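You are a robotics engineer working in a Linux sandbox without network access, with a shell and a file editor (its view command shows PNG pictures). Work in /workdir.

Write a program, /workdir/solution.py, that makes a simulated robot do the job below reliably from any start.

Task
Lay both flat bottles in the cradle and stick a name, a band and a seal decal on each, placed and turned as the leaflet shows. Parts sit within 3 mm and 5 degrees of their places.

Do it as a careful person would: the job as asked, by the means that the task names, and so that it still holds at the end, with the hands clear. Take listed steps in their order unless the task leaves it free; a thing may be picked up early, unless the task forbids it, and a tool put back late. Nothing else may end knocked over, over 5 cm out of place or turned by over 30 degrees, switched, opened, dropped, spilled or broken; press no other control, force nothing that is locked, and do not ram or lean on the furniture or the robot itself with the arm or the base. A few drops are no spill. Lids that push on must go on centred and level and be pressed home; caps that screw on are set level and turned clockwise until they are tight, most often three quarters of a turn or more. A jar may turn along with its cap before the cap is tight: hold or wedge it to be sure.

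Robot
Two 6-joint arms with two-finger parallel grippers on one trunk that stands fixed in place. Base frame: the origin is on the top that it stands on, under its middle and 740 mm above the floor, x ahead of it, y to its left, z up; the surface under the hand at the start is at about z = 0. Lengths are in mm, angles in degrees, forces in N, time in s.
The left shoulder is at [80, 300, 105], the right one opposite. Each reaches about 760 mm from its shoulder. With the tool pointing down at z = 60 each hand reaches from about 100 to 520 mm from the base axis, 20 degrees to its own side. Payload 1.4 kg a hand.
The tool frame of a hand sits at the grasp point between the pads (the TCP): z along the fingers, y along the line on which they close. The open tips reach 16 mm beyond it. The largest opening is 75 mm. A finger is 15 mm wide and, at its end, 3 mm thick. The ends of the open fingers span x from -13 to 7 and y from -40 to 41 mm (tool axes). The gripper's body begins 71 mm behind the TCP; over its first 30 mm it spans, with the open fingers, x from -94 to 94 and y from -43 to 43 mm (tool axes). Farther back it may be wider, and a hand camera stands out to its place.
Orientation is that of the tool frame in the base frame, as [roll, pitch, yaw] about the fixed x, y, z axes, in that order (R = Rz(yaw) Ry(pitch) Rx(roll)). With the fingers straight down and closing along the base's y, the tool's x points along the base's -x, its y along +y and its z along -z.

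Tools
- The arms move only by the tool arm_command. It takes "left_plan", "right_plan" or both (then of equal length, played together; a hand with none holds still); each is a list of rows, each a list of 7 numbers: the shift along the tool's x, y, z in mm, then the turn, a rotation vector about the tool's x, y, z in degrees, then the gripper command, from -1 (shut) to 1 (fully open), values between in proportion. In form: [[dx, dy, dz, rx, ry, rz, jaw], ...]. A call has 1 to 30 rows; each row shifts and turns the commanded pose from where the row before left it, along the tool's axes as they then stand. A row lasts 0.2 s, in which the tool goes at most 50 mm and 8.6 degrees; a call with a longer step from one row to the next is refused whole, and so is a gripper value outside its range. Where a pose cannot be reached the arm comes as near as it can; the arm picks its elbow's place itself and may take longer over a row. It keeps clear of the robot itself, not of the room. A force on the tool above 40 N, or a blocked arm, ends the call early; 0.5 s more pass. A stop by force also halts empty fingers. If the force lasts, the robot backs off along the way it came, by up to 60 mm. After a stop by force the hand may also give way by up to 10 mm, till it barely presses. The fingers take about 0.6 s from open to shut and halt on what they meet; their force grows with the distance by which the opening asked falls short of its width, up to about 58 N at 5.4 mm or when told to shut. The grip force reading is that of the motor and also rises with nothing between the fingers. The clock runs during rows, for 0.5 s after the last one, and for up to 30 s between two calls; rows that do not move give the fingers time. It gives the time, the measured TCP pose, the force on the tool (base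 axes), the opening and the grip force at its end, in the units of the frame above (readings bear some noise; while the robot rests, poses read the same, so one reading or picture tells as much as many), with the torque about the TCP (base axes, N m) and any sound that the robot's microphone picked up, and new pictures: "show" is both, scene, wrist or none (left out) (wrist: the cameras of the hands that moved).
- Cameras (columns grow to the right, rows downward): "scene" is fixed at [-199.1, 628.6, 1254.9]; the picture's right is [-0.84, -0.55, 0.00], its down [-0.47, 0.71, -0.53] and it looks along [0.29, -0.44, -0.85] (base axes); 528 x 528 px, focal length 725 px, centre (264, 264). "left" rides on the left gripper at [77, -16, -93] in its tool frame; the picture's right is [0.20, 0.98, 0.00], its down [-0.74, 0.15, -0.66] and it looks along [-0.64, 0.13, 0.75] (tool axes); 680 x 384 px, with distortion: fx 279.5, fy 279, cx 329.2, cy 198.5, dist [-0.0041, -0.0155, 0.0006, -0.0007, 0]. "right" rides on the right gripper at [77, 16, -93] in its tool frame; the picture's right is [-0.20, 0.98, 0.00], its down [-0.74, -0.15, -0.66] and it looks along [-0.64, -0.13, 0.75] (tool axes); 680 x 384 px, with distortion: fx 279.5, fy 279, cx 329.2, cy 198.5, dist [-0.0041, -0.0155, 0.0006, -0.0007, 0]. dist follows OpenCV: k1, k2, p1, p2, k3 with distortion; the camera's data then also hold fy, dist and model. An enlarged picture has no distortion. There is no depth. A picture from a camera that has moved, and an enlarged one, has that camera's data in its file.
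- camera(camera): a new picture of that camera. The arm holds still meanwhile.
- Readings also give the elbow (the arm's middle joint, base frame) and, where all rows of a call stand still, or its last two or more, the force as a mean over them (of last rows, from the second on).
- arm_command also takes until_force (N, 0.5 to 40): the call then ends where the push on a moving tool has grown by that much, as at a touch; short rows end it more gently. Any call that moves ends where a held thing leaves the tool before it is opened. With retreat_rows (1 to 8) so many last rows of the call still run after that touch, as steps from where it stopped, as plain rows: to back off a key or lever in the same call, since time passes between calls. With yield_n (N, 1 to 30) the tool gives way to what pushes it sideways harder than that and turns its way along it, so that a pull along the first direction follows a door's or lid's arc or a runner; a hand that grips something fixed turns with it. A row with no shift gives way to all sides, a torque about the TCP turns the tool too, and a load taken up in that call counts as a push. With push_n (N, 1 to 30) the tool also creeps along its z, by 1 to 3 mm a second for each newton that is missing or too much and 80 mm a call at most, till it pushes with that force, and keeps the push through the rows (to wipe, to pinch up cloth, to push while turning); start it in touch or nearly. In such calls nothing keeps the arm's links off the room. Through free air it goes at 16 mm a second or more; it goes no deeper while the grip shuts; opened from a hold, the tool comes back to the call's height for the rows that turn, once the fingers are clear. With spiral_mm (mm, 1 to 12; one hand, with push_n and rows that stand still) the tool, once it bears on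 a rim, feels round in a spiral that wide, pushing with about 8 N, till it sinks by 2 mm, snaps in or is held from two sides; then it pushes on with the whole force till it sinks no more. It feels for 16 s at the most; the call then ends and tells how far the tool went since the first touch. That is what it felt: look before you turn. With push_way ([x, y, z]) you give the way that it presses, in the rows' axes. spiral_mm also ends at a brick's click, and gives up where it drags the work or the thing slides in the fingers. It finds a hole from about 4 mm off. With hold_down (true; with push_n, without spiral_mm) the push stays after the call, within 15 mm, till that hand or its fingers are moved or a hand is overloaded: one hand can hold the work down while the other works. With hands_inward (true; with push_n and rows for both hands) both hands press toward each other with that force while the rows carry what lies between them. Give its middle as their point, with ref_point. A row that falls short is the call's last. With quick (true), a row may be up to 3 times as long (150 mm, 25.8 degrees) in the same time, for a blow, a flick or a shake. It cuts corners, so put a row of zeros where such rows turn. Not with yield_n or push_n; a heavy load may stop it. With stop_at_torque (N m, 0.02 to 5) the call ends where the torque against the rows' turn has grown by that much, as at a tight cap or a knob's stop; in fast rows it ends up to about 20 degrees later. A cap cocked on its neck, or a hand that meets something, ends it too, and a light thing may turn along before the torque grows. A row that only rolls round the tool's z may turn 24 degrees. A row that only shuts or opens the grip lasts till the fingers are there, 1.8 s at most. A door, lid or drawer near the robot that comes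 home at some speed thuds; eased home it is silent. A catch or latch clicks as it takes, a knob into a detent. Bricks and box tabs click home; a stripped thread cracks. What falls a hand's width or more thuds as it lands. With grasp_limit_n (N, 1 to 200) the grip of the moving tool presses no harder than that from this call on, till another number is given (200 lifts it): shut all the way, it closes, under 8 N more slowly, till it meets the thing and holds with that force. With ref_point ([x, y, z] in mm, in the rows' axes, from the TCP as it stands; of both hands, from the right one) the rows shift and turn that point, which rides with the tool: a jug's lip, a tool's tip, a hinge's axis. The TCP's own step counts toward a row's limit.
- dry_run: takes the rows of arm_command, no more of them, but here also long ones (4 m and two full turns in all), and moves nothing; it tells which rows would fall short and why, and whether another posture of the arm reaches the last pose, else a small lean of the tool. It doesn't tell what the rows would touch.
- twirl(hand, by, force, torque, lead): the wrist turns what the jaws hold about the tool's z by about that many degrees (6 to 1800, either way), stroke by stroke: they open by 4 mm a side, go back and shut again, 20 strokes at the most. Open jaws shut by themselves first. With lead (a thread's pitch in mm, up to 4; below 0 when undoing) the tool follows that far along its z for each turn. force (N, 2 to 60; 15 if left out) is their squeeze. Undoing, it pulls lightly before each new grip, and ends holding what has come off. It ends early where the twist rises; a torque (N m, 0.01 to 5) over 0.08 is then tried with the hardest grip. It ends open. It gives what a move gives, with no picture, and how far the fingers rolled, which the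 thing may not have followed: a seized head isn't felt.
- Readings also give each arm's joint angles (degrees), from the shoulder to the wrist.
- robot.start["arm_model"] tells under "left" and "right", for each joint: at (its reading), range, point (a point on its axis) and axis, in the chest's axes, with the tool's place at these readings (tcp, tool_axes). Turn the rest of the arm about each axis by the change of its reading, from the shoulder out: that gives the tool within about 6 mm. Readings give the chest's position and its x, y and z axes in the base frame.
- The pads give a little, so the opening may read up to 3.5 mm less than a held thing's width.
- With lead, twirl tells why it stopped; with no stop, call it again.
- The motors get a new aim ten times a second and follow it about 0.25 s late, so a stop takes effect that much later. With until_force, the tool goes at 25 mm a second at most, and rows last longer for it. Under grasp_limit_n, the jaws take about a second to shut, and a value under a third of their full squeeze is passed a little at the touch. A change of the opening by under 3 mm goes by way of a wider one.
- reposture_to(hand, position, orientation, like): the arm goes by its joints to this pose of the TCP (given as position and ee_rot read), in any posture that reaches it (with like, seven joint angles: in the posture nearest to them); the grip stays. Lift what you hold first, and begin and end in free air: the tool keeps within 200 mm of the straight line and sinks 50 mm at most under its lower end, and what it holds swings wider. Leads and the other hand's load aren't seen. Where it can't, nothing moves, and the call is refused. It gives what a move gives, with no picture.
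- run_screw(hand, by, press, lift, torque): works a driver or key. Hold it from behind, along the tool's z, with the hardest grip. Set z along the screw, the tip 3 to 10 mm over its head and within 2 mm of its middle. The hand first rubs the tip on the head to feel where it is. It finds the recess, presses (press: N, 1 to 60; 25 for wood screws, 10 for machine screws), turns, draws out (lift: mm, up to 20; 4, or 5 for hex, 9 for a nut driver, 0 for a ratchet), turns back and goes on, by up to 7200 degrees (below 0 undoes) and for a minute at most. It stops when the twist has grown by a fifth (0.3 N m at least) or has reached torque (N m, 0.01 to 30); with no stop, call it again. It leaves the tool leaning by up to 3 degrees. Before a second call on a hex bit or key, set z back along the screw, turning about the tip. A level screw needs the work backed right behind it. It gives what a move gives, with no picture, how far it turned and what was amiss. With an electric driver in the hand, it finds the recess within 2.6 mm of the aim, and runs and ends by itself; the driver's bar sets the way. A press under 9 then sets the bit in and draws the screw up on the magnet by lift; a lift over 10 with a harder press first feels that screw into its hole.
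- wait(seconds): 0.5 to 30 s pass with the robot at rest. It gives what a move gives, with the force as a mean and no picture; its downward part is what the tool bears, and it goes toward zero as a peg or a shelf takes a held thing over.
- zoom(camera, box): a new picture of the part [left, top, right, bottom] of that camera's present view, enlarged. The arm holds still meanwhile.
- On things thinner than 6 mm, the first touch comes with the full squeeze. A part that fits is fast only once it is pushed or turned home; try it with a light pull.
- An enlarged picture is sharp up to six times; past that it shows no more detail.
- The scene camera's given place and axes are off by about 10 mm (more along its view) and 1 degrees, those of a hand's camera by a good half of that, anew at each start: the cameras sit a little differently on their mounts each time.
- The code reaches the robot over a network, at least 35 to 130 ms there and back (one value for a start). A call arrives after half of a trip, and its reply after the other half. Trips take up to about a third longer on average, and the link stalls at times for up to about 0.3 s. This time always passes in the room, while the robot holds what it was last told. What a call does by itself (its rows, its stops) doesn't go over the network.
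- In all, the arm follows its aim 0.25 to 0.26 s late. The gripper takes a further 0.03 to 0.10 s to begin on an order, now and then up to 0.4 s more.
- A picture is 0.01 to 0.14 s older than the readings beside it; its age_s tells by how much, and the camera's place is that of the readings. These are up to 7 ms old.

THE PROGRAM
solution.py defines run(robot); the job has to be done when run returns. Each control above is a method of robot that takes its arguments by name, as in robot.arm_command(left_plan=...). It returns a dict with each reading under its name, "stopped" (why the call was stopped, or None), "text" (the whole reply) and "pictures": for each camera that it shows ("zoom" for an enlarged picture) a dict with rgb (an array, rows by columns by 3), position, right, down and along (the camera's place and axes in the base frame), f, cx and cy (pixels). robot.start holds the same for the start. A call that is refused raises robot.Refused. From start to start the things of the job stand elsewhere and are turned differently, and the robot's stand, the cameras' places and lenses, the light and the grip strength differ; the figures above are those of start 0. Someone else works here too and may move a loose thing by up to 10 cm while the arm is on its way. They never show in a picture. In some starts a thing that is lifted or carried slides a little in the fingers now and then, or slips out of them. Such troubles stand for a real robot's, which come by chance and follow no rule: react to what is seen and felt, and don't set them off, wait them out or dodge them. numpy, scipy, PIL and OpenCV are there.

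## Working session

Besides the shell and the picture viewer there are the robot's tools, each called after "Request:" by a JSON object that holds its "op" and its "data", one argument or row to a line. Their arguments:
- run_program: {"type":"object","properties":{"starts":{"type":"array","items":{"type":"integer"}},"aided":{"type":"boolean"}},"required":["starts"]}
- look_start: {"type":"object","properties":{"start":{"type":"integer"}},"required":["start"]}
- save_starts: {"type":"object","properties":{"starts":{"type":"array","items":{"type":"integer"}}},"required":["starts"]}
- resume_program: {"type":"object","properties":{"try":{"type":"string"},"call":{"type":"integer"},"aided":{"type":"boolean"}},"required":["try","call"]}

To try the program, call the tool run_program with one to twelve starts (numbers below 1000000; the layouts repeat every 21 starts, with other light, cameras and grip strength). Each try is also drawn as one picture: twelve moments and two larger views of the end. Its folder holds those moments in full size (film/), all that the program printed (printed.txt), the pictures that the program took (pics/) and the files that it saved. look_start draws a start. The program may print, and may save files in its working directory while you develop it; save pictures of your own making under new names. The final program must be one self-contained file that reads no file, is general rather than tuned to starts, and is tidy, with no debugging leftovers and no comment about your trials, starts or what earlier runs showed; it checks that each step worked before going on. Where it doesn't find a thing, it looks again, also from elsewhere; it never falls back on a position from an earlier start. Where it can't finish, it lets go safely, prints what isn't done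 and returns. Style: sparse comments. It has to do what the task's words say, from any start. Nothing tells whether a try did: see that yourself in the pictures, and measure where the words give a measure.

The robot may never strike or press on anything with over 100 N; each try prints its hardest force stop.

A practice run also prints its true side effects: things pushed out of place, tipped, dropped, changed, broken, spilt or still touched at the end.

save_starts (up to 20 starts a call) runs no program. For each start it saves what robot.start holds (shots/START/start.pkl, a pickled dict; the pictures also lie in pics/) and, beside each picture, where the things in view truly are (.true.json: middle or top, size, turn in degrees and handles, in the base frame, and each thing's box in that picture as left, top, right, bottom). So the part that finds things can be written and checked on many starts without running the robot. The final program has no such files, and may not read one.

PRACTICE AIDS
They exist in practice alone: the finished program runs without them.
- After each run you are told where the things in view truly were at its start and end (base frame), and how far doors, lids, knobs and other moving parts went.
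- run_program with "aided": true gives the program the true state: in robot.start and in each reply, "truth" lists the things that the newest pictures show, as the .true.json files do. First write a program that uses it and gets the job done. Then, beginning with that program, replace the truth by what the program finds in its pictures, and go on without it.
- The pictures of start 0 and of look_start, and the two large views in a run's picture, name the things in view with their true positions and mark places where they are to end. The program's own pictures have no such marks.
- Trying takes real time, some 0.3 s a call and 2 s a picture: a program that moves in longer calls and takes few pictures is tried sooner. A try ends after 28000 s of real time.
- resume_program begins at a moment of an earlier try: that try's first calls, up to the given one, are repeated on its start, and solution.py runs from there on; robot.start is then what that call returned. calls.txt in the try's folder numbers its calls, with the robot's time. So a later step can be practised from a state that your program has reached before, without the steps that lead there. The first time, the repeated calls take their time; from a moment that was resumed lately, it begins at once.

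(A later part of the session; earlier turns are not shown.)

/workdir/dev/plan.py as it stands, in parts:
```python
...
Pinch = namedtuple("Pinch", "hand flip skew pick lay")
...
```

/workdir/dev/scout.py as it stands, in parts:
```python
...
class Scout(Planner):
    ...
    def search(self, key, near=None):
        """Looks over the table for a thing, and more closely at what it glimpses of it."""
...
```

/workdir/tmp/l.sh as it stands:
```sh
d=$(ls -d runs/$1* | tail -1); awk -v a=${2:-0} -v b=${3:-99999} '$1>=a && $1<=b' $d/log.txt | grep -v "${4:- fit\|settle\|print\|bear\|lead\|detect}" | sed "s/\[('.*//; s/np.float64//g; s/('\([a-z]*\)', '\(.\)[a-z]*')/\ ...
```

Request:
{"op": "run_program", "data": {
  "starts": [154,136,137,138,139,140,142,143,144,145,146,162]
}}

```text
start 154: the program ran to its end; ended at 1677 s after 982 calls; force stops 0; side effects: none; picture: runs/140_start154/film.png
truly, at the start (base frame, mm): flat red bottle middle [345.0, 309.0, 17.0], turned -59.0 degrees; band decal middle [83.0, 162.0, 75.0], turned 35.0 degrees; name decal middle [112.0, 132.0, 75.0], turned -55.0 degrees; blue seal decal middle [133.0, 92.0, 75.0], turned 35.0 degrees; flat red bottle middle [247.0, -464.0, 17.0], turned -61.0 degrees; band decal middle [207.0, -276.0, 75.0], turned 37.0 degrees; name decal middle [237.0, -305.0, 75.0], turned -53.0 degrees; green seal decal middle [259.0, -344.0, 75.0], turned 37.0 degrees; decal feeder middle [264.0, -287.0, 38.0], turned -53.0 degrees; name decal carton middle [560.0, -390.0, 35.0], turned -87.0 degrees; decal squeegee middle [315.0, -60.0, 30.0], turned -90.0 degrees; decal feeder middle [140.0, 148.0, 38.0], turned -55.0 degrees; leaflet middle [485.0, -1.0, 133.0], turned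 -97.0 degrees; seal decal carton middle [550.0, -565.0, 35.0], turned -95.0 degrees
truly, at the end (base frame, mm): flat red bottle middle [168.0, 9.0, 43.0], turned -90.0 degrees; band decal middle [102.0, 10.0, 60.0], turned -90.0 degrees; name decal middle [147.0, 9.0, 60.0], turned -91.0 degrees; blue seal decal middle [199.0, 7.0, 60.0], turned -90.0 degrees; flat red bottle middle [167.0, -127.0, 43.0], turned -90.0 degrees; band decal middle [99.0, -128.0, 60.0], turned -90.0 degrees; name decal middle [147.0, -127.0, 60.0], turned -90.0 degrees; green seal decal middle [197.0, -128.0, 60.0], turned -90.0 degrees; seal decal carton middle [550.0, -565.0, 35.0], turned -95.0 degrees; decal feeder middle [267.0, -284.0, 38.0], turned -52.0 degrees; name decal carton middle [560.0, -390.0, 35.0], turned -87.0 degrees
101 TROUBLE the right bottle can't be made out
107 TROUBLE the right bottle can't be made out
113 TROUBLE the right bottle can't be made out
223 TROUBLE ('name', 'left') the decal stayed on the feeder
239 TROUBLE ('name', 'left') the right arm was stopped
251 TROUBLE ('name', 'left') the right arm was stopped
265 TROUBLE ('name', 'left') the right arm was stopped
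281 TROUBLE ('name', 'left') the right arm was stopped
Both bottles lie in the cradle with their three decals.
calls 982

start 136: the program ran to its end; ended at 1463 s after 850 calls; force stops 1, the hardest at 46 N; side effects: none; picture: runs/140_start136/film.png
truly, at the start (base frame, mm): flat red bottle middle [255.0, 325.0, 17.0], turned -91.0 degrees; band decal middle [210.0, 227.0, 75.0], turned -18.0 degrees; name decal middle [203.0, 186.0, 75.0], turned -108.0 degrees; blue seal decal middle [183.0, 145.0, 75.0], turned -18.0 degrees; flat red bottle middle [272.0, -406.0, 17.0], turned -106.0 degrees; band decal middle [260.0, -179.0, 75.0], turned -7.0 degrees; name decal middle [261.0, -220.0, 75.0], turned -97.0 degrees; green seal decal middle [250.0, -264.0, 75.0], turned -7.0 degrees; decal feeder middle [293.0, -227.0, 38.0], turned -97.0 degrees; name decal carton middle [560.0, -390.0, 35.0], turned -87.0 degrees; decal feeder middle [233.0, 173.0, 38.0], turned -108.0 degrees; leaflet middle [492.0, -56.0, 133.0], turned -87.0 degrees; decal squeegee middle [315.0, -60.0, 30.0], turned -90.0 degrees; seal decal carton middle [550.0, -565.0, 35.0], turned -95.0 degrees
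truly, at the end (base frame, mm): flat red bottle middle [167.0, 9.0, 43.0], turned -90.0 degrees; band decal middle [100.0, 7.0, 60.0], turned -89.0 degrees; name decal middle [148.0, 9.0, 60.0], turned -90.0 degrees; blue seal decal middle [196.0, 9.0, 60.0], turned -91.0 degrees; flat red bottle middle [169.0, -127.0, 43.0], turned -90.0 degrees; band decal middle [103.0, -128.0, 60.0], turned -90.0 degrees; name decal middle [147.0, -127.0, 60.0], turned -90.0 degrees; green seal decal middle [198.0, -126.0, 60.0], turned -88.0 degrees; seal decal carton middle [550.0, -565.0, 35.0], turned -95.0 degrees; name decal carton middle [560.0, -390.0, 35.0], turned -87.0 degrees; decal feeder middle [302.0, -235.0, 38.0], turned -98.0 degrees; decal feeder middle [230.0, 177.0, 38.0], turned -108.0 degrees
167 TROUBLE the feeder doesn't slide
Both bottles lie in the cradle with their three decals.
calls 850

start 137: the program ran to its end; ended at 1581 s after 921 calls; force stops 0; side effects: none; picture: runs/140_start137/film.png
truly, at the start (base frame, mm): flat red bottle middle [135.0, 467.0, 17.0], turned -93.0 degrees; band decal middle [240.0, 317.0, 75.0], turned 17.0 degrees; name decal middle [257.0, 280.0, 75.0], turned -73.0 degrees; blue seal decal middle [265.0, 235.0, 75.0], turned 17.0 degrees; flat red bottle middle [297.0, -353.0, 17.0], turned -57.0 degrees; band decal middle [163.0, -134.0, 75.0], turned -9.0 degrees; name decal middle [163.0, -175.0, 75.0], turned -99.0 degrees; green seal decal middle [149.0, -219.0, 75.0], turned -9.0 degrees; decal feeder middle [289.0, 286.0, 38.0], turned -73.0 degrees; name decal carton middle [560.0, -290.0, 35.0], turned -87.0 degrees; decal feeder middle [194.0, -183.0, 38.0], turned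 -99.0 degrees; seal decal carton middle [550.0, -465.0, 35.0], turned -95.0 degrees; decal squeegee middle [315.0, 40.0, 30.0], turned -90.0 degrees; leaflet middle [488.0, 77.0, 133.0], turned -86.0 degrees
truly, at the end (base frame, mm): flat red bottle middle [168.0, 109.0, 43.0], turned -90.0 degrees; band decal middle [101.0, 108.0, 60.0], turned -90.0 degrees; name decal middle [148.0, 109.0, 60.0], turned -90.0 degrees; blue seal decal middle [199.0, 108.0, 60.0], turned -90.0 degrees; flat red bottle middle [167.0, -28.0, 43.0], turned -90.0 degrees; band decal middle [102.0, -28.0, 60.0], turned -90.0 degrees; name decal middle [147.0, -27.0, 60.0], turned -90.0 degrees; green seal decal middle [197.0, -27.0, 60.0], turned -90.0 degrees; seal decal carton middle [550.0, -465.0, 35.0], turned -95.0 degrees; decal feeder middle [289.0, 289.0, 38.0], turned -72.0 degrees; name decal carton middle [560.0, -290.0, 35.0], turned -87.0 degrees; decal feeder middle [204.0, -187.0, 38.0], turned -91.0 degrees; orange roller middle [295.0, -868.0, 20.0], turned 0.0 degrees; heel stop middle [165.0, -855.0, 39.0], turned -94.0 degrees
230 TROUBLE the feeder doesn't slide
890 TROUBLE the feeder doesn't slide
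Both bottles lie in the cradle with their three decals.
calls 921

start 138: the program ran to its end; ended at 1659 s after 1063 calls; force stops 0; side effects: none; picture: runs/140_start138/film.png
truly, at the start (base frame, mm): flat red bottle middle [271.0, 341.0, 17.0], turned -68.0 degrees; band decal middle [255.0, 206.0, 75.0], turned 18.0 degrees; name decal middle [273.0, 169.0, 75.0], turned -72.0 degrees; blue seal decal middle [282.0, 124.0, 75.0], turned 18.0 degrees; flat red bottle middle [115.0, -485.0, 17.0], turned -79.0 degrees; band decal middle [268.0, -185.0, 75.0], turned 9.0 degrees; name decal middle [281.0, -224.0, 75.0], turned -81.0 degrees; green seal decal middle [282.0, -270.0, 75.0], turned 9.0 degrees; decal feeder middle [313.0, -222.0, 38.0], turned -81.0 degrees; decal feeder middle [305.0, 176.0, 38.0], turned -72.0 degrees; name decal carton middle [560.0, -390.0, 35.0], turned -87.0 degrees; decal squeegee middle [315.0, -60.0, 30.0], turned -90.0 degrees; leaflet middle [530.0, -24.0, 133.0], turned -89.0 degrees; seal decal carton middle [550.0, -565.0, 35.0], turned -95.0 degrees
truly, at the end (base frame, mm): flat red bottle middle [168.0, 8.0, 43.0], turned -90.0 degrees; band decal middle [101.0, 9.0, 60.0], turned -90.0 degrees; name decal middle [148.0, 8.0, 60.0], turned -90.0 degrees; blue seal decal middle [266.0, 85.0, 6.0], turned -49.0 degrees; flat red bottle middle [168.0, -128.0, 43.0], turned -90.0 degrees; band decal middle [101.0, -128.0, 60.0], turned -90.0 degrees; name decal middle [148.0, -126.0, 60.0], turned -90.0 degrees; green seal decal middle [197.0, -128.0, 60.0], turned -91.0 degrees; seal decal carton middle [550.0, -565.0, 35.0], turned -95.0 degrees; name decal carton middle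 [560.0, -390.0, 35.0], turned -87.0 degrees; decal feeder middle [319.0, -219.0, 38.0], turned -81.0 degrees; decal feeder middle [305.0, 176.0, 38.0], turned -72.0 degrees
590 TROUBLE ('seal', 'left') the decal can't be seen on the bottle
620 TROUBLE ('seal', 'left') the decal can't be seen on the bottle
654 TROUBLE ('seal', 'left') the decal can't be seen on the bottle
684 TROUBLE ('seal', 'left') the decal can't be seen on the bottle
720 TROUBLE ('seal', 'left') the decal can't be seen on the bottle
752 TROUBLE ('seal', 'left') the decal can't be seen on the bottle
784 TROUBLE ('seal', 'left') the decal can't be seen on the bottle
818 TROUBLE ('seal', 'left') the decal can't be seen on the bottle
850 TROUBLE ('seal', 'left') the decal can't be seen on the bottle
884 TROUBLE ('seal', 'left') the decal can't be seen on the bottle
Trouble with the left seal: the decal can't be seen on the bottle
Not done: the left seal isn't in its place.
calls 1063

start 139: the program ran to its end; ended at 1311 s after 785 calls; force stops 0; side effects: none; picture: runs/140_start139/film.png
truly, at the start (base frame, mm): flat red bottle middle [129.0, 470.0, 17.0], turned -106.0 degrees; band decal middle [215.0, 257.0, 75.0], turned 32.0 degrees; name decal middle [242.0, 226.0, 75.0], turned -58.0 degrees; blue seal decal middle [261.0, 185.0, 75.0], turned 32.0 degrees; flat red bottle middle [279.0, -267.0, 17.0], turned -83.0 degrees; band decal middle [294.0, -77.0, 75.0], turned -12.0 degrees; name decal middle [291.0, -118.0, 75.0], turned -102.0 degrees; green seal decal middle [276.0, -161.0, 75.0], turned -12.0 degrees; decal feeder middle [271.0, 241.0, 38.0], turned -58.0 degrees; name decal carton middle [560.0, -290.0, 35.0], turned -87.0 degrees;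 decal feeder middle [323.0, -128.0, 38.0], turned -102.0 degrees; leaflet middle [513.0, 109.0, 133.0], turned -91.0 degrees; seal decal carton middle [550.0, -465.0, 35.0], turned -95.0 degrees; decal squeegee middle [315.0, 40.0, 30.0], turned -90.0 degrees
truly, at the end (base frame, mm): flat red bottle middle [167.0, 109.0, 43.0], turned -90.0 degrees; band decal middle [101.0, 109.0, 60.0], turned -90.0 degrees; name decal middle [146.0, 109.0, 60.0], turned -90.0 degrees; blue seal decal middle [197.0, 109.0, 60.0], turned -90.0 degrees; flat red bottle middle [167.0, -27.0, 43.0], turned -90.0 degrees; band decal middle [101.0, -27.0, 60.0], turned -90.0 degrees; name decal middle [146.0, -26.0, 60.0], turned -91.0 degrees; green seal decal middle [198.0, -26.0, 60.0], turned -90.0 degrees; seal decal carton middle [550.0, -465.0, 35.0], turned -95.0 degrees; decal feeder middle [266.0, 240.0, 38.0], turned -58.0 degrees; name decal carton middle [560.0, -290.0, 35.0], turned -87.0 degrees; orange roller middle [295.0, -868.0, 20.0], turned 0.0 degrees; heel stop middle [165.0, -855.0, 39.0], turned -94.0 degrees; orange roller middle [295.0, -926.0, 20.0], turned 0.0 degrees; decal feeder middle [323.0, -128.0, 38.0], turned -102.0 degrees
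Both bottles lie in the cradle with their three decals.
calls 785

start 140: the program ran to its end; ended at 1268 s after 749 calls; force stops 0; side effects: none; picture: runs/140_start140/film.png
truly, at the start (base frame, mm): flat red bottle middle [120.0, 464.0, 17.0], turned -109.0 degrees; band decal middle [297.0, 292.0, 75.0], turned -1.0 degrees; name decal middle [302.0, 251.0, 75.0], turned -91.0 degrees; blue seal decal middle [295.0, 206.0, 75.0], turned -1.0 degrees; flat red bottle middle [324.0, -354.0, 17.0], turned -92.0 degrees; band decal middle [209.0, -145.0, 75.0], turned -13.0 degrees; name decal middle [206.0, -186.0, 75.0], turned -103.0 degrees; green seal decal middle [190.0, -229.0, 75.0], turned -13.0 degrees; decal feeder middle [334.0, 247.0, 38.0], turned -91.0 degrees; name decal carton middle [560.0, -290.0, 35.0], turned -87.0 degrees; decal feeder middle [237.0, -196.0, 38.0], turned -103.0 degrees; seal decal carton middle [550.0, -465.0, 35.0], turned -95.0 degrees; leaflet middle [507.0, 36.0, 133.0], turned -89.0 degrees; decal squeegee middle [315.0, 40.0, 30.0], turned -90.0 degrees
truly, at the end (base frame, mm): flat red bottle middle [168.0, 108.0, 43.0], turned -90.0 degrees; band decal middle [101.0, 109.0, 60.0], turned -90.0 degrees; name decal middle [147.0, 110.0, 60.0], turned -91.0 degrees; blue seal decal middle [198.0, 108.0, 60.0], turned -91.0 degrees; flat red bottle middle [169.0, -27.0, 43.0], turned -90.0 degrees; band decal middle [101.0, -27.0, 60.0], turned -91.0 degrees; name decal middle [149.0, -26.0, 60.0], turned -90.0 degrees; green seal decal middle [199.0, -29.0, 60.0], turned -90.0 degrees; seal decal carton middle [550.0, -465.0, 35.0], turned -95.0 degrees; decal feeder middle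 [334.0, 247.0, 38.0], turned -91.0 degrees; name decal carton middle [560.0, -290.0, 35.0], turned -87.0 degrees; decal feeder middle [233.0, -198.0, 38.0], turned -103.0 degrees; orange roller middle [295.0, -868.0, 20.0], turned 0.0 degrees; heel stop middle [165.0, -855.0, 39.0], turned -94.0 degrees
Both bottles lie in the cradle with their three decals.
calls 749

start 142: the program ran to its end; ended at 1276 s after 722 calls; force stops 0; side effects: none; picture: runs/140_start142/film.png
truly, at the start (base frame, mm): flat red bottle middle [250.0, 444.0, 17.0], turned -100.0 degrees; band decal middle [232.0, 341.0, 75.0], turned -17.0 degrees; name decal middle [226.0, 301.0, 75.0], turned -107.0 degrees; blue seal decal middle [207.0, 259.0, 75.0], turned -17.0 degrees; flat red bottle middle [329.0, -350.0, 17.0], turned -102.0 degrees; band decal middle [223.0, -137.0, 75.0], turned -36.0 degrees; name decal middle [203.0, -173.0, 75.0], turned -126.0 degrees; green seal decal middle [172.0, -206.0, 75.0], turned -36.0 degrees; decal feeder middle [256.0, 288.0, 38.0], turned -107.0 degrees; name decal carton middle [560.0, -290.0, 35.0], turned -87.0 degrees; decal feeder middle [228.0, -195.0, 38.0], turned -126.0 degrees; seal decal carton middle [550.0, -465.0, 35.0], turned -95.0 degrees; leaflet middle [481.0, 42.0, 133.0], turned -93.0 degrees; decal squeegee middle [315.0, 40.0, 30.0], turned -90.0 degrees
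truly, at the end (base frame, mm): flat red bottle middle [168.0, 108.0, 43.0], turned -90.0 degrees; band decal middle [101.0, 109.0, 60.0], turned -91.0 degrees; name decal middle [146.0, 107.0, 60.0], turned -90.0 degrees; blue seal decal middle [198.0, 109.0, 60.0], turned -90.0 degrees; flat red bottle middle [167.0, -27.0, 43.0], turned -90.0 degrees; band decal middle [98.0, -28.0, 60.0], turned -89.0 degrees; name decal middle [147.0, -26.0, 60.0], turned -91.0 degrees; green seal decal middle [198.0, -28.0, 60.0], turned -91.0 degrees; seal decal carton middle [550.0, -465.0, 35.0], turned -95.0 degrees; decal feeder middle [255.0, 291.0, 38.0], turned -107.0 degrees; name decal carton middle [560.0, -290.0, 35.0], turned -87.0 degrees; decal feeder middle [228.0, -195.0, 38.0], turned -126.0 degrees; orange roller middle [295.0, -868.0, 20.0], turned 0.0 degrees; heel stop middle [165.0, -855.0, 39.0], turned -94.0 degrees; orange roller middle [295.0, -926.0, 20.0], turned 0.0 degrees
Both bottles lie in the cradle with their three decals.
calls 722

start 143: the program ran to its end; ended at 1400 s after 827 calls; force stops 0; side effects: none; picture: runs/140_start143/film.png
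truly, at the start (base frame, mm): flat red bottle middle [248.0, 346.0, 17.0], turned -73.0 degrees; band decal middle [265.0, 222.0, 75.0], turned 4.0 degrees; name decal middle [274.0, 182.0, 75.0], turned -86.0 degrees; blue seal decal middle [271.0, 136.0, 75.0], turned 4.0 degrees; flat red bottle middle [232.0, -425.0, 17.0], turned -119.0 degrees; green seal decal middle [234.0, -254.0, 75.0], turned -16.0 degrees; decal feeder middle [283.0, -224.0, 38.0], turned -106.0 degrees; decal feeder middle [307.0, 181.0, 38.0], turned -86.0 degrees; name decal carton middle [560.0, -390.0, 35.0], turned -87.0 degrees; decal squeegee middle [315.0, -60.0, 30.0], turned -90.0 degrees; leaflet middle [525.0, 30.0, 133.0], turned -92.0 degrees; seal decal carton middle [550.0, -565.0, 35.0], turned -95.0 degrees
truly, at the end (base frame, mm): flat red bottle middle [168.0, 9.0, 43.0], turned -90.0 degrees; band decal middle [99.0, 10.0, 60.0], turned -90.0 degrees; name decal middle [147.0, 10.0, 60.0], turned -90.0 degrees; blue seal decal middle [197.0, 9.0, 60.0], turned -90.0 degrees; flat red bottle middle [168.0, -127.0, 43.0], turned -90.0 degrees; band decal middle [100.0, -127.0, 61.0], turned -91.0 degrees; name decal middle [147.0, -127.0, 60.0], turned -90.0 degrees; green seal decal middle [199.0, -127.0, 60.0], turned -90.0 degrees; seal decal carton middle [550.0, -565.0, 35.0], turned -95.0 degrees; name decal carton middle [560.0, -390.0, 35.0], turned -87.0 degrees; decal feeder middle [278.0, -226.0, 38.0], turned -106.0 degrees; decal feeder middle [306.0, 181.0, 38.0], turned -86.0 degrees
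Both bottles lie in the cradle with their three decals.
calls 827

start 144: the program ran to its end; ended at 1447 s after 856 calls; force stops 0; side effects: none; picture: runs/140_start144/film.png
truly, at the start (base frame, mm): flat red bottle middle [279.0, 387.0, 17.0], turned -47.0 degrees; band decal middle [234.0, 226.0, 75.0], turned 11.0 degrees; name decal middle [248.0, 187.0, 75.0], turned -79.0 degrees; blue seal decal middle [251.0, 141.0, 75.0], turned 11.0 degrees; flat red bottle middle [243.0, -385.0, 17.0], turned -72.0 degrees; band decal middle [208.0, -181.0, 75.0], turned 22.0 degrees; green seal decal middle [240.0, -261.0, 75.0], turned 22.0 degrees; leaflet middle [496.0, 167.0, 133.0], turned -95.0 degrees; decal feeder middle [281.0, 190.0, 38.0], turned -79.0 degrees; decal feeder middle [260.0, -208.0, 38.0], turned -68.0 degrees; name decal carton middle [560.0, -290.0, 35.0], turned -87.0 degrees; seal decal carton middle [550.0, -465.0, 35.0], turned -95.0 degrees; decal squeegee middle [315.0, 40.0, 30.0], turned -90.0 degrees
truly, at the end (base frame, mm): flat red bottle middle [169.0, 108.0, 43.0], turned -90.0 degrees; band decal middle [103.0, 107.0, 60.0], turned -91.0 degrees; name decal middle [148.0, 109.0, 60.0], turned -90.0 degrees; blue seal decal middle [199.0, 107.0, 60.0], turned -90.0 degrees; flat red bottle middle [168.0, -28.0, 43.0], turned -90.0 degrees; band decal middle [98.0, -27.0, 60.0], turned -91.0 degrees; name decal middle [147.0, -28.0, 60.0], turned -91.0 degrees; green seal decal middle [198.0, -27.0, 60.0], turned -91.0 degrees; seal decal carton middle [550.0, -465.0, 35.0], turned -95.0 degrees; name decal carton middle [560.0, -290.0, 35.0], turned -87.0 degrees; decal feeder middle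 [256.0, -208.0, 38.0], turned -68.0 degrees; orange roller middle [295.0, -868.0, 20.0], turned 0.0 degrees; decal feeder middle [277.0, 189.0, 38.0], turned -79.0 degrees; heel stop middle [165.0, -855.0, 39.0], turned -94.0 degrees; leaflet middle [496.0, 167.0, 133.0], turned -95.0 degrees
Both bottles lie in the cradle with their three decals.
calls 856

start 145: the program ran to its end; ended at 1567 s after 906 calls; force stops 0; side effects: none; picture: runs/140_start145/film.png
truly, at the start (base frame, mm): flat red bottle middle [229.0, 364.0, 17.0], turned -82.0 degrees; band decal middle [244.0, 223.0, 75.0], turned 30.0 degrees; name decal middle [270.0, 191.0, 75.0], turned -60.0 degrees; blue seal decal middle [288.0, 149.0, 75.0], turned 30.0 degrees; flat red bottle middle [302.0, -304.0, 17.0], turned -94.0 degrees; band decal middle [133.0, -131.0, 75.0], turned 28.0 degrees; name decal middle [158.0, -164.0, 75.0], turned -62.0 degrees; green seal decal middle [174.0, -206.0, 75.0], turned 28.0 degrees; decal feeder middle [300.0, 204.0, 38.0], turned -60.0 degrees; name decal carton middle [560.0, -290.0, 35.0], turned -87.0 degrees; leaflet middle [516.0, 125.0, 133.0], turned -91.0 degrees; seal decal carton middle [550.0, -465.0, 35.0], turned -95.0 degrees; decal feeder middle [188.0, -151.0, 38.0], turned -62.0 degrees; decal squeegee middle [315.0, 40.0, 30.0], turned -90.0 degrees
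truly, at the end (base frame, mm): flat red bottle middle [169.0, 109.0, 43.0], turned -90.0 degrees; band decal middle [102.0, 109.0, 60.0], turned -90.0 degrees; name decal middle [147.0, 108.0, 60.0], turned -90.0 degrees; blue seal decal middle [199.0, 109.0, 60.0], turned -90.0 degrees; flat red bottle middle [169.0, -27.0, 43.0], turned -90.0 degrees; band decal middle [101.0, -26.0, 60.0], turned -89.0 degrees; name decal middle [147.0, -27.0, 60.0], turned -90.0 degrees; green seal decal middle [200.0, -29.0, 60.0], turned -90.0 degrees; seal decal carton middle [550.0, -465.0, 35.0], turned -95.0 degrees; decal feeder middle [292.0, 203.0, 38.0], turned -61.0 degrees; name decal carton middle [560.0, -290.0, 35.0], turned -87.0 degrees; orange roller middle [295.0, -868.0, 20.0], turned 0.0 degrees; heel stop middle [165.0, -855.0, 39.0], turned -94.0 degrees; decal feeder middle [188.0, -159.0, 38.0], turned -61.0 degrees
Both bottles lie in the cradle with their three decals.
calls 906

start 146: the program ran to its end; ended at 1771 s after 1001 calls; force stops 0; side effects: none; picture: runs/140_start146/film.png
truly, at the start (base frame, mm): flat red bottle middle [264.0, 446.0, 17.0], turned -105.0 degrees; band decal middle [251.0, 342.0, 75.0], turned -15.0 degrees; name decal middle [246.0, 301.0, 75.0], turned -105.0 degrees; blue seal decal middle [228.0, 259.0, 75.0], turned -15.0 degrees; flat red bottle middle [294.0, -348.0, 17.0], turned -72.0 degrees; band decal middle [104.0, -142.0, 75.0], turned 11.0 degrees; name decal middle [117.0, -181.0, 75.0], turned -79.0 degrees; green seal decal middle [120.0, -226.0, 75.0], turned 11.0 degrees; decal feeder middle [276.0, 289.0, 38.0], turned -105.0 degrees; name decal carton middle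 [560.0, -290.0, 35.0], turned -87.0 degrees; leaflet middle [477.0, 133.0, 133.0], turned -96.0 degrees; seal decal carton middle [550.0, -465.0, 35.0], turned -95.0 degrees; decal squeegee middle [315.0, 40.0, 30.0], turned -90.0 degrees; decal feeder middle [150.0, -178.0, 38.0], turned -79.0 degrees
truly, at the end (base frame, mm): flat red bottle middle [169.0, 109.0, 43.0], turned -90.0 degrees; band decal middle [102.0, 110.0, 60.0], turned -90.0 degrees; name decal middle [147.0, 109.0, 60.0], turned -91.0 degrees; blue seal decal middle [199.0, 109.0, 60.0], turned -91.0 degrees; flat red bottle middle [167.0, -27.0, 43.0], turned -90.0 degrees; band decal middle [101.0, -27.0, 60.0], turned -91.0 degrees; name decal middle [146.0, -26.0, 60.0], turned -90.0 degrees; green seal decal middle [197.0, -26.0, 60.0], turned -90.0 degrees; seal decal carton middle [550.0, -465.0, 35.0], turned -95.0 degrees; decal feeder middle [269.0, 289.0, 38.0], turned -106.0 degrees; name decal carton middle [560.0, -290.0, 35.0], turned -87.0 degrees; orange roller middle [295.0, -868.0, 20.0], turned 0.0 degrees; heel stop middle [165.0, -855.0, 39.0], turned -94.0 degrees; leaflet middle [477.0, 133.0, 133.0], turned -96.0 degrees; decal feeder middle [174.0, -166.0, 38.0], turned -70.0 degrees
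880 TROUBLE the feeder doesn't slide
907 TROUBLE the feeder doesn't slide
919 TROUBLE the feeder can't be made out
944 TROUBLE the feeder doesn't slide
971 TROUBLE the feeder doesn't slide
Both bottles lie in the cradle with their three decals.
calls 1001

start 162: the program ran to its end; ended at 1544 s after 917 calls; force stops 0; side effects: none; picture: runs/140_start162/film.png
truly, at the start (base frame, mm): flat red bottle middle [211.0, 353.0, 17.0], turned -115.0 degrees; band decal middle [122.0, 204.0, 75.0], turned 30.0 degrees; name decal middle [147.0, 171.0, 75.0], turned -60.0 degrees; blue seal decal middle [164.0, 129.0, 75.0], turned 30.0 degrees; flat red bottle middle [288.0, -381.0, 17.0], turned -120.0 degrees; band decal middle [292.0, -177.0, 75.0], turned -5.0 degrees; name decal middle [294.0, -218.0, 75.0], turned -95.0 degrees; green seal decal middle [284.0, -262.0, 75.0], turned -5.0 degrees; decal feeder middle [326.0, -224.0, 38.0], turned -95.0 degrees; name decal carton middle [560.0, -390.0, 35.0], turned -87.0 degrees; decal feeder middle [177.0, 184.0, 38.0], turned -60.0 degrees; decal squeegee middle [315.0, -60.0, 30.0], turned -90.0 degrees; leaflet middle [496.0, -4.0, 133.0], turned -91.0 degrees; seal decal carton middle [550.0, -565.0, 35.0], turned -95.0 degrees
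truly, at the end (base frame, mm): flat red bottle middle [168.0, 9.0, 43.0], turned -90.0 degrees; band decal middle [101.0, 8.0, 60.0], turned -90.0 degrees; name decal middle [147.0, 9.0, 60.0], turned -90.0 degrees; blue seal decal middle [198.0, 9.0, 60.0], turned -90.0 degrees; flat red bottle middle [169.0, -127.0, 43.0], turned -90.0 degrees; band decal middle [102.0, -130.0, 60.0], turned -90.0 degrees; name decal middle [147.0, -127.0, 60.0], turned -90.0 degrees; green seal decal middle [199.0, -126.0, 60.0], turned -90.0 degrees; seal decal carton middle [550.0, -565.0, 35.0], turned -95.0 degrees; name decal carton middle [560.0, -390.0, 35.0], turned -87.0 degrees; decal feeder middle [327.0, -222.0, 38.0], turned -96.0 degrees; decal feeder middle [177.0, 184.0, 38.0], turned -60.0 degrees
98 TROUBLE the bottle isn't where it was
98 TROUBLE the bottle isn't where it was
Not done: the right band isn't in its place.
calls 917
```

```bash
cd /workdir; cat > tmp/q29.py <<'E'
import re,glob,sys,numpy as np
rows=[]
for d in sorted(sum([glob.glob('runs/%s_start*'%r) for r in sys.argv[1:]],[])):
    L=open(d+'/log.txt').read().split('\n'); last={}; seq={}; state={}
    cur=None
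    for l in L:
        m=re.match(r"(\d+) measure (\w) \('(\w+)', '(\w+)'\) ([-\d.]+) \[(.*?)\] ([-\d.]+)",l)
        if m:
            cur=(m[3],m[4]); v=np.array(m[6].split(),float); seq.setdefault(cur,[]).append(('m',int(m[1]),float(m[5]),v,float(m[7])))
        elif ' let go ' in l and cur: seq[cur].append(('g',))
        elif ' now ' in l and cur: seq[cur].append(('n',))
        elif 'Pinch(' in l and 'stopover' not in l and cur: seq[cur].append(('p',re.search(r"Pinch\((.*?)\)",l)[1]))
    for k,s in seq.items():
        gi=[i for i,e in enumerate(s) if e[0]=='g']
        if not gi: continue
        g=gi[-1]; before=[e for e in s[:g] if e[0]=='m'][-1]; after=[e for e in s[g:] if e[0]=='m' and e[2]>0.6]
        if len(after)<2: continue
        n=sum(e[0]=='n' for e in s); p=[e[1] for e in s if e[0]=='p'][-1]
        rows.append((np.hypot(*after[-1][3][:2]),d[5:],k,n,before[3].round(1),before[4],after[0][3].round(1),after[-1][3].round(1),re.sub(r"\w+=|'","",p)))
rows.sort(key=lambda r:-r[0])
for r in rows[:22]: print(round(r[0],1),*r[1:])
print(len(rows),np.percentile([r[0] for r in rows],[50,75,90,97]))
for kind in ('name','band','seal'):
    R=[r for r in rows if r[2][0]==kind]
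    for nm,a,b in (('land',4,None),('letgo-land',6,4),('final-letgo',7,6),('final',7,None)):
        v=np.array([r[a]-(r[b] if b else 0) for r in R]); print(kind,nm,v.mean(0).round(2),v.std(0).round(2))
    print('relays',np.mean([r[3] for r in R]))
E
python tmp/q29.py 139 140
```

```text
3.2 140_start162 ('band', 'right') 4 [ 2.9  0.5 -0. ] 0.1 [3.1 0.4 0.1] [3.2 0.4 0.1] left, 1, 0, 35, 50
2.2 140_start142 ('band', 'right') 1 [ 0.6 -1.3  0.5] 0.3 [ 0.8 -1.8  0.9] [ 0.8 -2.1  0.8] left, 0, 0, 40, 45
2.0 140_start137 ('band', 'right') 0 [-0.1  0.9 -0.4] 0.6 [ 0.   2.  -0.6] [-0.1  2.  -0.2] left, 1, 0, 35, 45
1.8 139_start131 ('name', 'left') 0 [ 1.1 -0.3  1.2] 0.0 [ 1.1 -1.   0.8] [ 1.6 -1.   0.8] left, 0, 0, 50, 60
1.8 140_start136 ('name', 'left') 2 [1.2 0.1 0.3] -0.3 [1.8 0.2 0.3] [1.8 0.2 0.3] right, 1, 0, 40, 55
1.7 139_start126 ('name', 'left') 0 [1.1 0.5 0.2] -0.3 [1.8 0.6 0.3] [1.7 0.4 0.4] right, 1, 0, 40, 60
1.7 139_start126 ('band', 'right') 1 [ 0.1 -1.5  0. ] -0.3 [ 0.4 -1.5  0.1] [ 0.5 -1.7  0. ] left, 1, -15, 35, 50
1.7 140_start140 ('name', 'right') 0 [ 0.4  0.9 -0.2] -0.3 [ 0.8  1.3 -0.1] [ 1.1  1.2 -0.2] left, 0, 0, 40, 55
1.7 139_start141 ('seal', 'left') 1 [ 0.3 -1.4  0.4] -0.3 [ 0.9 -1.2  0.4] [ 0.9 -1.4  0.4] left, 0, 0, 40, 80
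1.6 139_start135 ('seal', 'left') 5 [-0.3  1.3  0.4] 0.3 [-0.2  1.3  0.5] [-0.4  1.6  0.6] left, 1, 0, 45, 50
1.6 140_start136 ('seal', 'left') 1 [-0.2 -1.4 -0.7] 1.3 [-0.2 -1.5 -0.6] [-0.2 -1.6 -0.7] left, 0, 0, 40, 45
1.6 140_start138 ('name', 'right') 2 [0.9 0.8 0.3] -0.1 [1.1 1.1 0.1] [1.1 1.2 0.2] right, 1, 0, 40, 65
1.6 140_start154 ('band', 'left') 1 [-0.5  0.5 -0.3] 0.5 [-0.7  1.  -0.1] [-0.8  1.4 -0.1] left, 0, 0, 45, 50
1.6 140_start144 ('band', 'left') 2 [ 1.1  0.7 -0.7] 0.7 [ 1.   0.9 -0.5] [ 1.   1.2 -0.6] left, 1, 0, 40, 50
1.6 140_start144 ('seal', 'right') 0 [-1.3  0.2 -1.1] 0.7 [-1.5  0.1 -1.2] [-1.5  0.3 -1.1] left, 1, 0, 30, 50
1.5 140_start140 ('name', 'left') 2 [-0.4  0.8 -0.5] 0.0 [ 0.2  1.4 -0.4] [-0.3  1.5 -0.4] left, 0, 0, 40, 65
1.5 139_start135 ('name', 'left') 1 [-0.6  0.7 -0.4] 0.6 [ 0.1  1.3 -0. ] [-0.5  1.4  0.1] left, 0, 0, 45, 70
1.5 140_start136 ('band', 'left') 0 [1.2 0.4 0.6] -0.2 [1.4 0.3 1. ] [1.4 0.5 0.8] left, 0, 0, 45, 45
1.5 139_start126 ('seal', 'right') 0 [-0.1 -1.2 -0.1] 1.8 [-0.3 -1.4  0.3] [-0.3 -1.4  0.4] left, 1, -30, 30, 60
1.5 139_start128 ('seal', 'right') 4 [ 1.5  0.2 -0. ] 1.1 [1.4 0.4 0. ] [1.4 0.1 0. ] left, 1, -15, 35, 50
1.5 140_start144 ('band', 'right') 0 [-0.8 -1.1 -1.2] 0.2 [-0.7 -1.2 -0.6] [-0.6 -1.3 -0.5] left, 0, 0, 40, 50
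1.5 140_start139 ('seal', 'right') 1 [-1.5  0.3  0.6] 0.8 [-1.4  0.2  0.4] [-1.4  0.1  0.4] left, 0, 0, 50, 50
142 [0.9889127  1.29888656 1.55345603 1.76291824]
name land [-0.06  0.17 -0.01] [0.69 0.57 0.32]
name letgo-land [0.1  0.05 0.01] [0.33 0.32 0.17]
name final-letgo [-0.03  0.   -0.02] [0.28 0.09 0.07]
name final [ 0.01  0.23 -0.02] [0.75 0.68 0.29]
relays 0.75
band land [ 0.03 -0.07 -0.08] [0.79 0.74 0.46]
band letgo-land [0.05 0.25 0.16] [0.22 0.4  0.3 ]
band final-letgo [ 0.01 -0.05 -0.04] [0.08 0.22 0.17]
band final [0.09 0.12 0.04] [0.82 0.9  0.56]
relays 1.2291666666666667
seal land [-0.03 -0.15  0.  ] [0.75 0.6  0.51]
seal letgo-land [-0.05 -0.07  0.06] [0.21 0.23 0.22]
seal final-letgo [-0.   -0.    0.06] [0.11 0.2  0.1 ]
seal final [-0.08 -0.22  0.12] [0.77 0.64 0.57]
relays 0.7391304347826086
```

```bash
cd /workdir; F=' fit\|settle\|print\|bear\|detect\|try\|lead\|stops so far'; sh tmp/l.sh 140_start138 535 592 "$F" | cut -c1-200; echo; sh tmp/l.sh 140_start154 205 300 "$F" | cut -c1-220
```

```text
536 CHECKPOINT bandright 536 t 921.5
538 seat error left [-0.8 -0. 0. -0.28]
541 measure r seal-l 0.99 [-0.16 -0.01 0.05] 1.0 true None []
541 pin 83 14
541 seal-l 5.35 Pinch(hand='left', flip=0, skew=15, pick=40, lay=50) None
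555 measure l seal-l 0.62 [-1.18 0.26 0.27] 0.1 true None []
555 mend 0.62 0.8 0.1 7.6 [0.3 1.6]
557 stand [-2.51 2.42] 3.480279540513355
559 measure l seal-l 0.13 [0. 0. 0.] 0.0 true None []
561 lookout 31.221485675226496
579 measure r seal-l 0.16 [0. 0. 0.] 0.0 true None []
580 measure l seal-l 0.09 [0. 0. 0.] 0.0 true None []
580 lookout 38.21361148832719
583 measure r seal-l 0.19 [0. 0. 0.] 0.0 true None []
584 measure l seal-l 0.1 [0. 0. 0.] 0.0 true None []
584 lookout 29.391427904490666
587 measure r seal-l 0.23 [0. 0. 0.] 0.0 true None []
588 measure l seal-l 0.15 [0. 0. 0.] 0.0 true None []
588 lookout 28.212092333982525
590 TROUBLE seal-l the decal can't be seen on the bottle

219 measure r name-l 0.38 [-0.97 4.97 -0.96] 5.3 true None []
219 mend 0.38 1.0 5.3 8.3 [ 9.3 17. ]
221 stand [-5.3 11.57] 12.511588322663755
223 measure r name-l 0.9 [-10.63 2.04 -0.59] 1.0 true None []
223 TROUBLE name-l the decal stayed on the feeder
232 measure l name-l 0.95 [3.43 0.43 0.18] 1.0 true None []
232 pin 23 11
232 name-l 87.23322681574163 Pinch(hand='right', flip=1, skew=0, pick=50, lay=65) None
239 TEXT right hand out of reach, approached as far as the arm can: row 2 (row 2: the arm would meet the robot's body; short by 3.0 mm and 0.0 degrees)
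239 stopped: text
239 TROUBLE name-l the right arm was stopped
246 measure r name-l 0.93 [-0.17 0.19 -0.01] 1.0 true None []
246 pin 23 11
246 name-l 113.45614336046398 Pinch(hand='right', flip=1, skew=0, pick=50, lay=65) None
251 TEXT right hand out of reach, approached as far as the arm can: row 3 (row 3: the arm would meet the robot's body; short by 3.0 mm and 0.0 degrees)
251 stopped: text
251 TROUBLE name-l the right arm was stopped
259 measure r name-l 0.97 [ 0.53 -0.45 0.1 ] 1.0 true None []
259 pin 23 11
259 name-l 139.90011238730148 Pinch(hand='right', flip=1, skew=0, pick=50, lay=65) None
265 TEXT right hand out of reach, approached as far as the arm can: row 4 (row 4: the arm would meet the robot's body; short by 4.0 mm and 0.0 degrees)
265 stopped: text
265 TROUBLE name-l the right arm was stopped
275 measure r name-l 0.95 [-0.03 0.11 -0.13] 1.0 true None []
275 pin 23 11
275 name-l 161.6479346022066 Pinch(hand='right', flip=1, skew=0, pick=50, lay=65) None
281 TEXT right hand out of reach, approached as far as the arm can: row 3 (row 3: the arm would meet the robot's body; short by 4.0 mm and 0.0 degrees)
281 stopped: text
281 TROUBLE name-l the right arm was stopped
290 measure r name-l 0.95 [-0.07 0.13 -0.18] 1.0 true None []
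290 pin 23 11
290 name-l 188.29403932828828 Pinch(hand='right', flip=1, skew=0, pick=55, lay=65) None
```

```bash
cd /workdir; ls runs/140_start138/pics | awk '{n=substr($0,1,3)+0; if (n>=541 && n<=566) print}' | tr '\n' ' '; ls runs/140_start138/film; grep -n "^54[2-9] \|^55[0-9] " runs/140_start138/log.txt | grep -v " fit\|stops so" | cut -c1-170; grep "^(55[0-8]," runs/140_start138/args.txt | cut -c1-330; cat tmp/g.py; cat tmp/q25.py
```

```text
545_zoom.json 545_zoom.png 550_right.json 550_right.png 565_right.json 565_right.png 566_zoom.json 566_zoom.png 00_0s.png
01_64s.png
02_109s.png
03_176s.png
04_280s.png
05_396s.png
06_609s.png
07_792s.png
08_977s.png
09_1204s.png
10_1407s.png
11_1659s.png
508:547     try [-1.1 -0.4 -0.1  0.2 -0.   0. ]
509:547   settle 0 [-1.1 -0.4 -0.1  0.2 -0.   0. ]
511:549     try [-0.6  1.6 -0.8 -0.1 -0.2  0. ]
512:550     try [ 0.1  0.8 -1.1 -0.1 -0.1  0.2]
513:551     try [ 0.1  0.1  0.2  0.3  0.2 -0. ]
514:551   settle 2 [ 0.1  0.1  0.2  0.3  0.2 -0. ]
516:553     try [-0.1 -0.2  0.2  0.1  0.1 -0. ]
517:553   settle 0 [-0.1 -0.2  0.2  0.1  0.1 -0. ]
518:554     try [ 0.3  0.9 -0.6 -0.1 -0.1 -0.1]
519:554   settle 0 [ 0.3  0.9 -0.6 -0.1 -0.1 -0.1]
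520:555 measure l ('seal', 'left') 0.62 [-1.18  0.26  0.27] 0.1 true None []
521:555 mend 0.62 0.8 0.1 7.6 [0.3 1.6]
522:557 stand [-2.51  2.42] 3.480279540513355
523:559 measure l ('seal', 'left') 0.13 [0. 0. 0.] 0.0 true None []
(550, 'arm_command', {'left_plan': [[-0.2, 4.0, -4.6, 0.64, -1.35, -0.92, -0.64], [-0.0, -0.0, -0.0, 0.0, 0.0, -0.0, -0.64]]})
(551, 'arm_command', {'left_plan': [[0.6, -0.1, -0.6, 0.0, -0.03, -1.16, -0.64], [-0.0, -0.0, 0.0, 0.0, -0.0, -0.0, -0.64]]})
(552, 'camera', {'camera': 'left'})
(553, 'arm_command', {'left_plan': [[0.6, 1.8, 1.6, 0.07, 0.32, 0.59, -0.64], [-5.3, -1.4, 4.2, -0.58, 0.44, 0.69, -0.64], [-0.0, 0.0, 0.0, 0.0, 0.0, 0.0, -0.64]]})
(554, 'arm_command', {'left_plan': [[0.2, 0.9, 0.8, 0.05, 0.16, 0.12, -0.64], [3.1, 2.7, -0.1, -0.06, 0.78, 0.95, -0.64], [2.2, 5.7, -4.4, 0.15, -0.9, -1.09, -0.64], [-0.4, 1.3, -1.1, 0.03, -0.15, -0.18, -0.64], [0.0, -0.0, -0.0, -0.0, -0.0, -0.0, -0.64]]})
(555, 'zoom', {'camera': 'left', 'box': [219, 120, 442, 246]})
(556, 'arm_command', {'left_plan': [[0.0, 0.0, 0.0, 0.0, 0.0, 0.0, -1.0]], 'grasp_limit_n': 6})
(557, 'arm_command', {'left_plan': [[0.0, 0.0, 0.0, 0.0, 0.0, 0.0, -1.0]], 'grasp_limit_n': 200})
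(558, 'arm_command', {'left_plan': [[1.3, 0.5, -0.3, -0.0, 0.22, 0.26, -1.0], [-0.5, 2.6, -1.7, -0.15, -0.21, -0.22, -1.0], [0.3, 1.6, -1.3, 0.0, -0.03, -0.03, -1.0], [0.3, 1.6, -1.3, 0.01, -0.03, -0.04, -1.0], [0.3, 1.7, -1.2, 0.01, -0.05, 0.22, -1.0], [0.2, 1.5, -1.1, 0.0, -0.05, -0.06, -1.0], [0.5, 1.8, 0.5, 0.05, 0.28, 0.08,
import sys,cv2,numpy as np,glob
# g.py cols scale files...
n=int(sys.argv[1]); sc=float(sys.argv[2]); fs=sys.argv[3:]
ims=[cv2.resize(cv2.imread(f),None,fx=sc,fy=sc,interpolation=cv2.INTER_AREA if sc<1 else cv2.INTER_CUBIC) for f in fs]
h=max(i.shape[0] for i in ims); w=max(i.shape[1] for i in ims); P=[]
for f,i in zip(fs,ims):
    c=np.zeros((h,w,3),np.uint8); c[:i.shape[0],:i.shape[1]]=i
    cv2.putText(c,f.split('/')[-1][:-4],(3,14),0,0.5,(0,255,255),1); P.append(c)
while len(P)%n: P.append(np.zeros((h,w,3),np.uint8))
cv2.imwrite('/workdir/tmp/a.png',np.vstack([np.hstack(P[k:k+n]) for k in range(0,len(P),n)]))
import re,glob,numpy as np,collections
rows=[]
for f in sorted(glob.glob('runs/1[0-3]*/log.txt')):
    cur=None
    for l in open(f):
        m=re.match(r"(\d+) \('(\w+)', '(\w+)'\) .*Pinch\(hand='(\w+)', flip=(\d), skew=(-?\d+), pick=(\d+), lay=(\d+)\)",l)
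        if m: cur=dict(f=f[5:-8],n=int(m[1]),kind=m[2],side=m[3],h=m[4],flip=int(m[5]),skew=int(m[6]),pick=int(m[7]),lay=int(m[8]),st=0); rows.append(cur); continue
        if not cur: continue
        m=re.match(r"\d+ stand \[ *(\S+) +(\S+) *\] (\S+)",l)
        if m: cur.update(tip=(float(m[1]),float(m[2])),stand=float(m[3]),st=1); continue
        m=re.match(r"\d+ measure \w \S+ \S+ (\S+) \[ *(\S+) +(\S+) +(\S+) *\] (\S+)",l)
        if m and cur['st']==1: cur['st']=2; cur['left']=float(m[1]); continue
        if m and cur['st']==2 and float(m[1])>0.55 and 'x' not in cur: cur['x']=float(m[2]); cur['y']=float(m[3]); cur['t']=float(m[4])
        if 'TROUBLE' in l and 'x' not in cur: cur.setdefault('tr',l.split(') ')[-1].strip()[:40])
R=[r for r in rows if r['st']>=1]
print(len(R),len([r for r in R if 'x' in r]))
g=collections.defaultdict(list)
for r in R:
    if 'x' in r and 'tr' not in r: g[r['kind'],r['pick']].append(r['x'])
for k in sorted(g): a=np.array(g[k]); print(k,len(a),np.percentile(a,[0,25,50,75,100]).round(1))
for r in R:
    if r.get('x',9)>3.2 or 'tr' in r: print({k:(round(v,1) if isinstance(v,float) else v) for k,v in r.items() if k not in('st','left','y','t')}.values())
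```

```bash
cd /workdir; F=' fit\|print\|detect\|lead\|stops so far'; grep -n "band', 'right')" runs/140_start162/log.txt | head -3 | cut -c1-200; sh tmp/l.sh 140_start162 490 680 "$F" | grep -v "try" | cut -c1-170 | head -90
```

```text
47:39 print ('band', 'right') 8.1
53:42 print ('band', 'right') 9.7
59:45 print ('band', 'right') 0.0
496 measure r band-l 0.88 [ 0.52 -0.13 -0.1 ] 1.0 true None []
496 dab right [ 0. 0. -1.] [-1. 0. 0.]
502 bear [-0.6, 0.5, 15.0] [-0.1 0.2 -1.1 -0. 0.3 -0.1] 1
505 bear [0.2, 0.1, 14.4] [-1.5 0.1 -0.9 -0. 0.4 0.1] 1
508 bear [-0.5, 0.4, 13.7] [-0.9 0.1 -1.2 -0.1 0.3 0. ] 1
511 bear [-0.2, 0.7, 15.9] [-0.3 0.3 -0.7 0. 0.2 -0.1] 1
514 bear [0.5, 1.4, 15.6] [ 0.1 0.3 -1.1 -0. 0.1 -0.2] 1
517 CHECKPOINT bandleft 517 t 879.3
519 seat error right [-0.63 0.43 0. -0.31]
523 measure r band-r 0.93 [-0.1 -0.11 -0.14] 1.0 true None []
523 pin 53 12
523 band-r 4.204528318713403 Pinch(hand='left', flip=1, skew=0, pick=35, lay=50) None
531 settle 1 [-0.3 0.4 -0.9 0.2 0. -0. ]
534 settle 1 [ 0.9 -0.1 -0.1 -0.1 -0. -0.1]
537 settle 1 [ 0.3 0.2 0.7 -0.1 -0.1 -0.1]
545 settle 7 [-0.2 -1. -0.1 -0. 0.1 -0. ]
546 measure l band-r 0.69 [-0.83 0.08 -0.14] -0.2 true None []
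546 mend 0.69 1.2 -0.2 7.3 [0.3 1.9]
548 stand [-3.08 3.73] 4.661747544574865
550 measure l band-r 0.18 [0. 0. 0.] 0.0 true None []
552 lookout 35.16795066072001
556 settle 0 [-0.2 -0.8 0.8 -0. -0. -0.1]
559 settle 1 [ 0.6 -0.2 0.4 0. 0.1 0. ]
567 settle 6 [ 0.2 -0.8 -0.4 0. -0.2 -0.3]
569 bear [1.0, 0.4, 5.8] [ 2.1 3.3 -4.4 0.8 -0.6 0.2] 1
571 measure r band-r 0.81 [3.02 0.51 0. ] -0.2 true None []
571 now [-0.77 -0.36 1.51 0.24 -0.22 -0.13] aim [-1.1 0. 0. 0. 0. 0. ]
572 TEXT stopped in row 11 (left hand): the held thing left the tool; the commanded pose is now the measured one
572 stopped: stopped in row 11 (left hand): the held thing left the tool; the commanded pose is now the measured one
577 settle 3 [ 0. 0.2 -0.5 0. 0.1 -0.3]
579 bear [-0.2, 0.5, 7.5] [ 1.4 4.1 -4.4 1.1 -0.6 0.1] 1
582 measure r band-r 0.81 [ 2.88 0.54 -0.07] 0.1 true None []
582 now [-7.02 -1.82 -2.51 -0.02 0.87 0.33] aim [-3.95 -0.68 2. 0. 0. -0.07]
585 settle 1 [-0.3 0.2 -0.5 0. 0.1 -0.1]
587 bear [0.8, 0.9, 5.3] [ 1.7 1.3 -2.4 0.4 -0.7 0. ] 1
589 measure r band-r 0.82 [ 2.88 0.52 -0.03] 0.1 true None []
589 pin 57 10
593 loose 102 238 6.8 128 2.1
593 loose 99 211 5.7 107 0.8
593 loose 84 165 5.7 101 0.8
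594 settle 0 [ 0.1 0.5 0.5 0.1 0.1 -0. ]
596 bear [-0.7, 0.0, 9.0] [ 4. -2.4 -1.3 -0.8 -1. -0.1] 1
596 let go [-14.95 1.79] 3.8 18 9 [-18.4 -1.1] [[-18.4, -1.1], [-18.4, -1.1], [-18.4, -1.1], [-18.7, -1.1]]
605 measure r band-r 0.93 [3.14 0.36 0.13] 1.0 true None []
605 dab right [ 0. -0. -1.] [0.01 1. 0. ]
611 bear [-1.1, -1.1, 13.5] [ 1.3 0.5 -0.6 0.1 -0.4 0. ] 1
614 bear [-0.1, -1.8, 15.3] [ 0.4 0.6 -0.4 0. -0.3 0.2] 1
617 bear [0.0, 0.0, 12.9] [ 2.2 0.9 -1.4 0. -0.7 0.1] 1
620 bear [-0.3, -1.3, 13.3] [ 1.7 0.6 -0.9 0. -0.5 -0. ] 1
623 bear [-0.3, -0.4, 13.8] [ 1.9 0.6 -2.2 0.1 -0.6 0. ] 1
626 CHECKPOINT bandright 626 t 1062.9
628 seat error left [ 0.52 0.33 0. -0.02]
631 measure r seal-l 0.99 [-0.12 -0.13 0.14] 1.0 true None []
631 pin 0 []
633 pin 80 12
633 pin 0 []
633 pin 0 []
633 pin 0 []
633 pin 0 []
633 pin 0 []
633 pin 0 []
633 pin 24 18
633 stopover 3.0 (4.6397556454429605, Pinch(hand='left', flip=1, skew=0, pick=30, lay=50)) 6.95 Pinch(hand='left', flip=0, skew=-15, pick=50, lay=50)
633 pin 80 12
633 pin 0 []
633 pin 0 []
633 pin 0 []
633 pin 0 []
633 pin 0 []
633 pin 0 []
633 pin 27 18
633 stopover 44.0 (0.7999999999999999, Pinch(hand='left', flip=1, skew=0, pick=35, lay=50)) 6.95 Pinch(hand='left', flip=0, skew=-15, pick=50, lay=50)
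633 seal-l 42.82737221706419 Pinch(hand='left', flip=0, skew=-15, pick=50, lay=50) [-37.5 44. ]
639 settle 0 [ 0.3 -0.1 -0.2 0.1 -0.1 -0. ]
641 settle 0 [ 0.5 1. -0.5 0. -0.1 -0.1]
644 settle 1 [-0.3 -0.2 -0.5 -0. 0.1 0. ]
645 settle 0 [ 0.1 0.3 -0.4 0.1 -0. -0.1]
646 measure l seal-l 0.8 [-2.42 0.88 0.07] -0.1 true None []
646 mend 0.8 -0.4 -0.1 7.8 [-0. -0.]
648 stand [-2.38 4.9 ] 5.284058207219788
650 measure l seal-l 0.16 [0. 0. 0.] 0.0 true None []
657 settle 3 [ 0.1 -0.5 0.6 -0.1 -0.2 0.1]
660 settle 1 [-0.5 0.7 -0.9 0. -0. 0.1]
666 settle 4 [-0.6 -0.3 0.3 -0.1 -0.3 -0.1]
668 settle 1 [ 0.4 -1.1 0.2 0.2 -0. 0. ]
668 pin 23 20
673 settle 0 [ 0.6 0.3 -0. 0. 0. 0. ]
675 bear [-0.2, -0.2, 11.5] [-0.5 -1.3 -0.9 -0.6 0.2 0.1] 1
675 let go [-2.94 5.63] 6.5 38 9 [-6.38 2.74] [[-7.7, 2.7], [-7.7, 2.7], [-7.7, 2.7], [-16.7, 2.7]]
680 dab right [ 0. 0. -1.] [-0.81 0.58 0. ]
```

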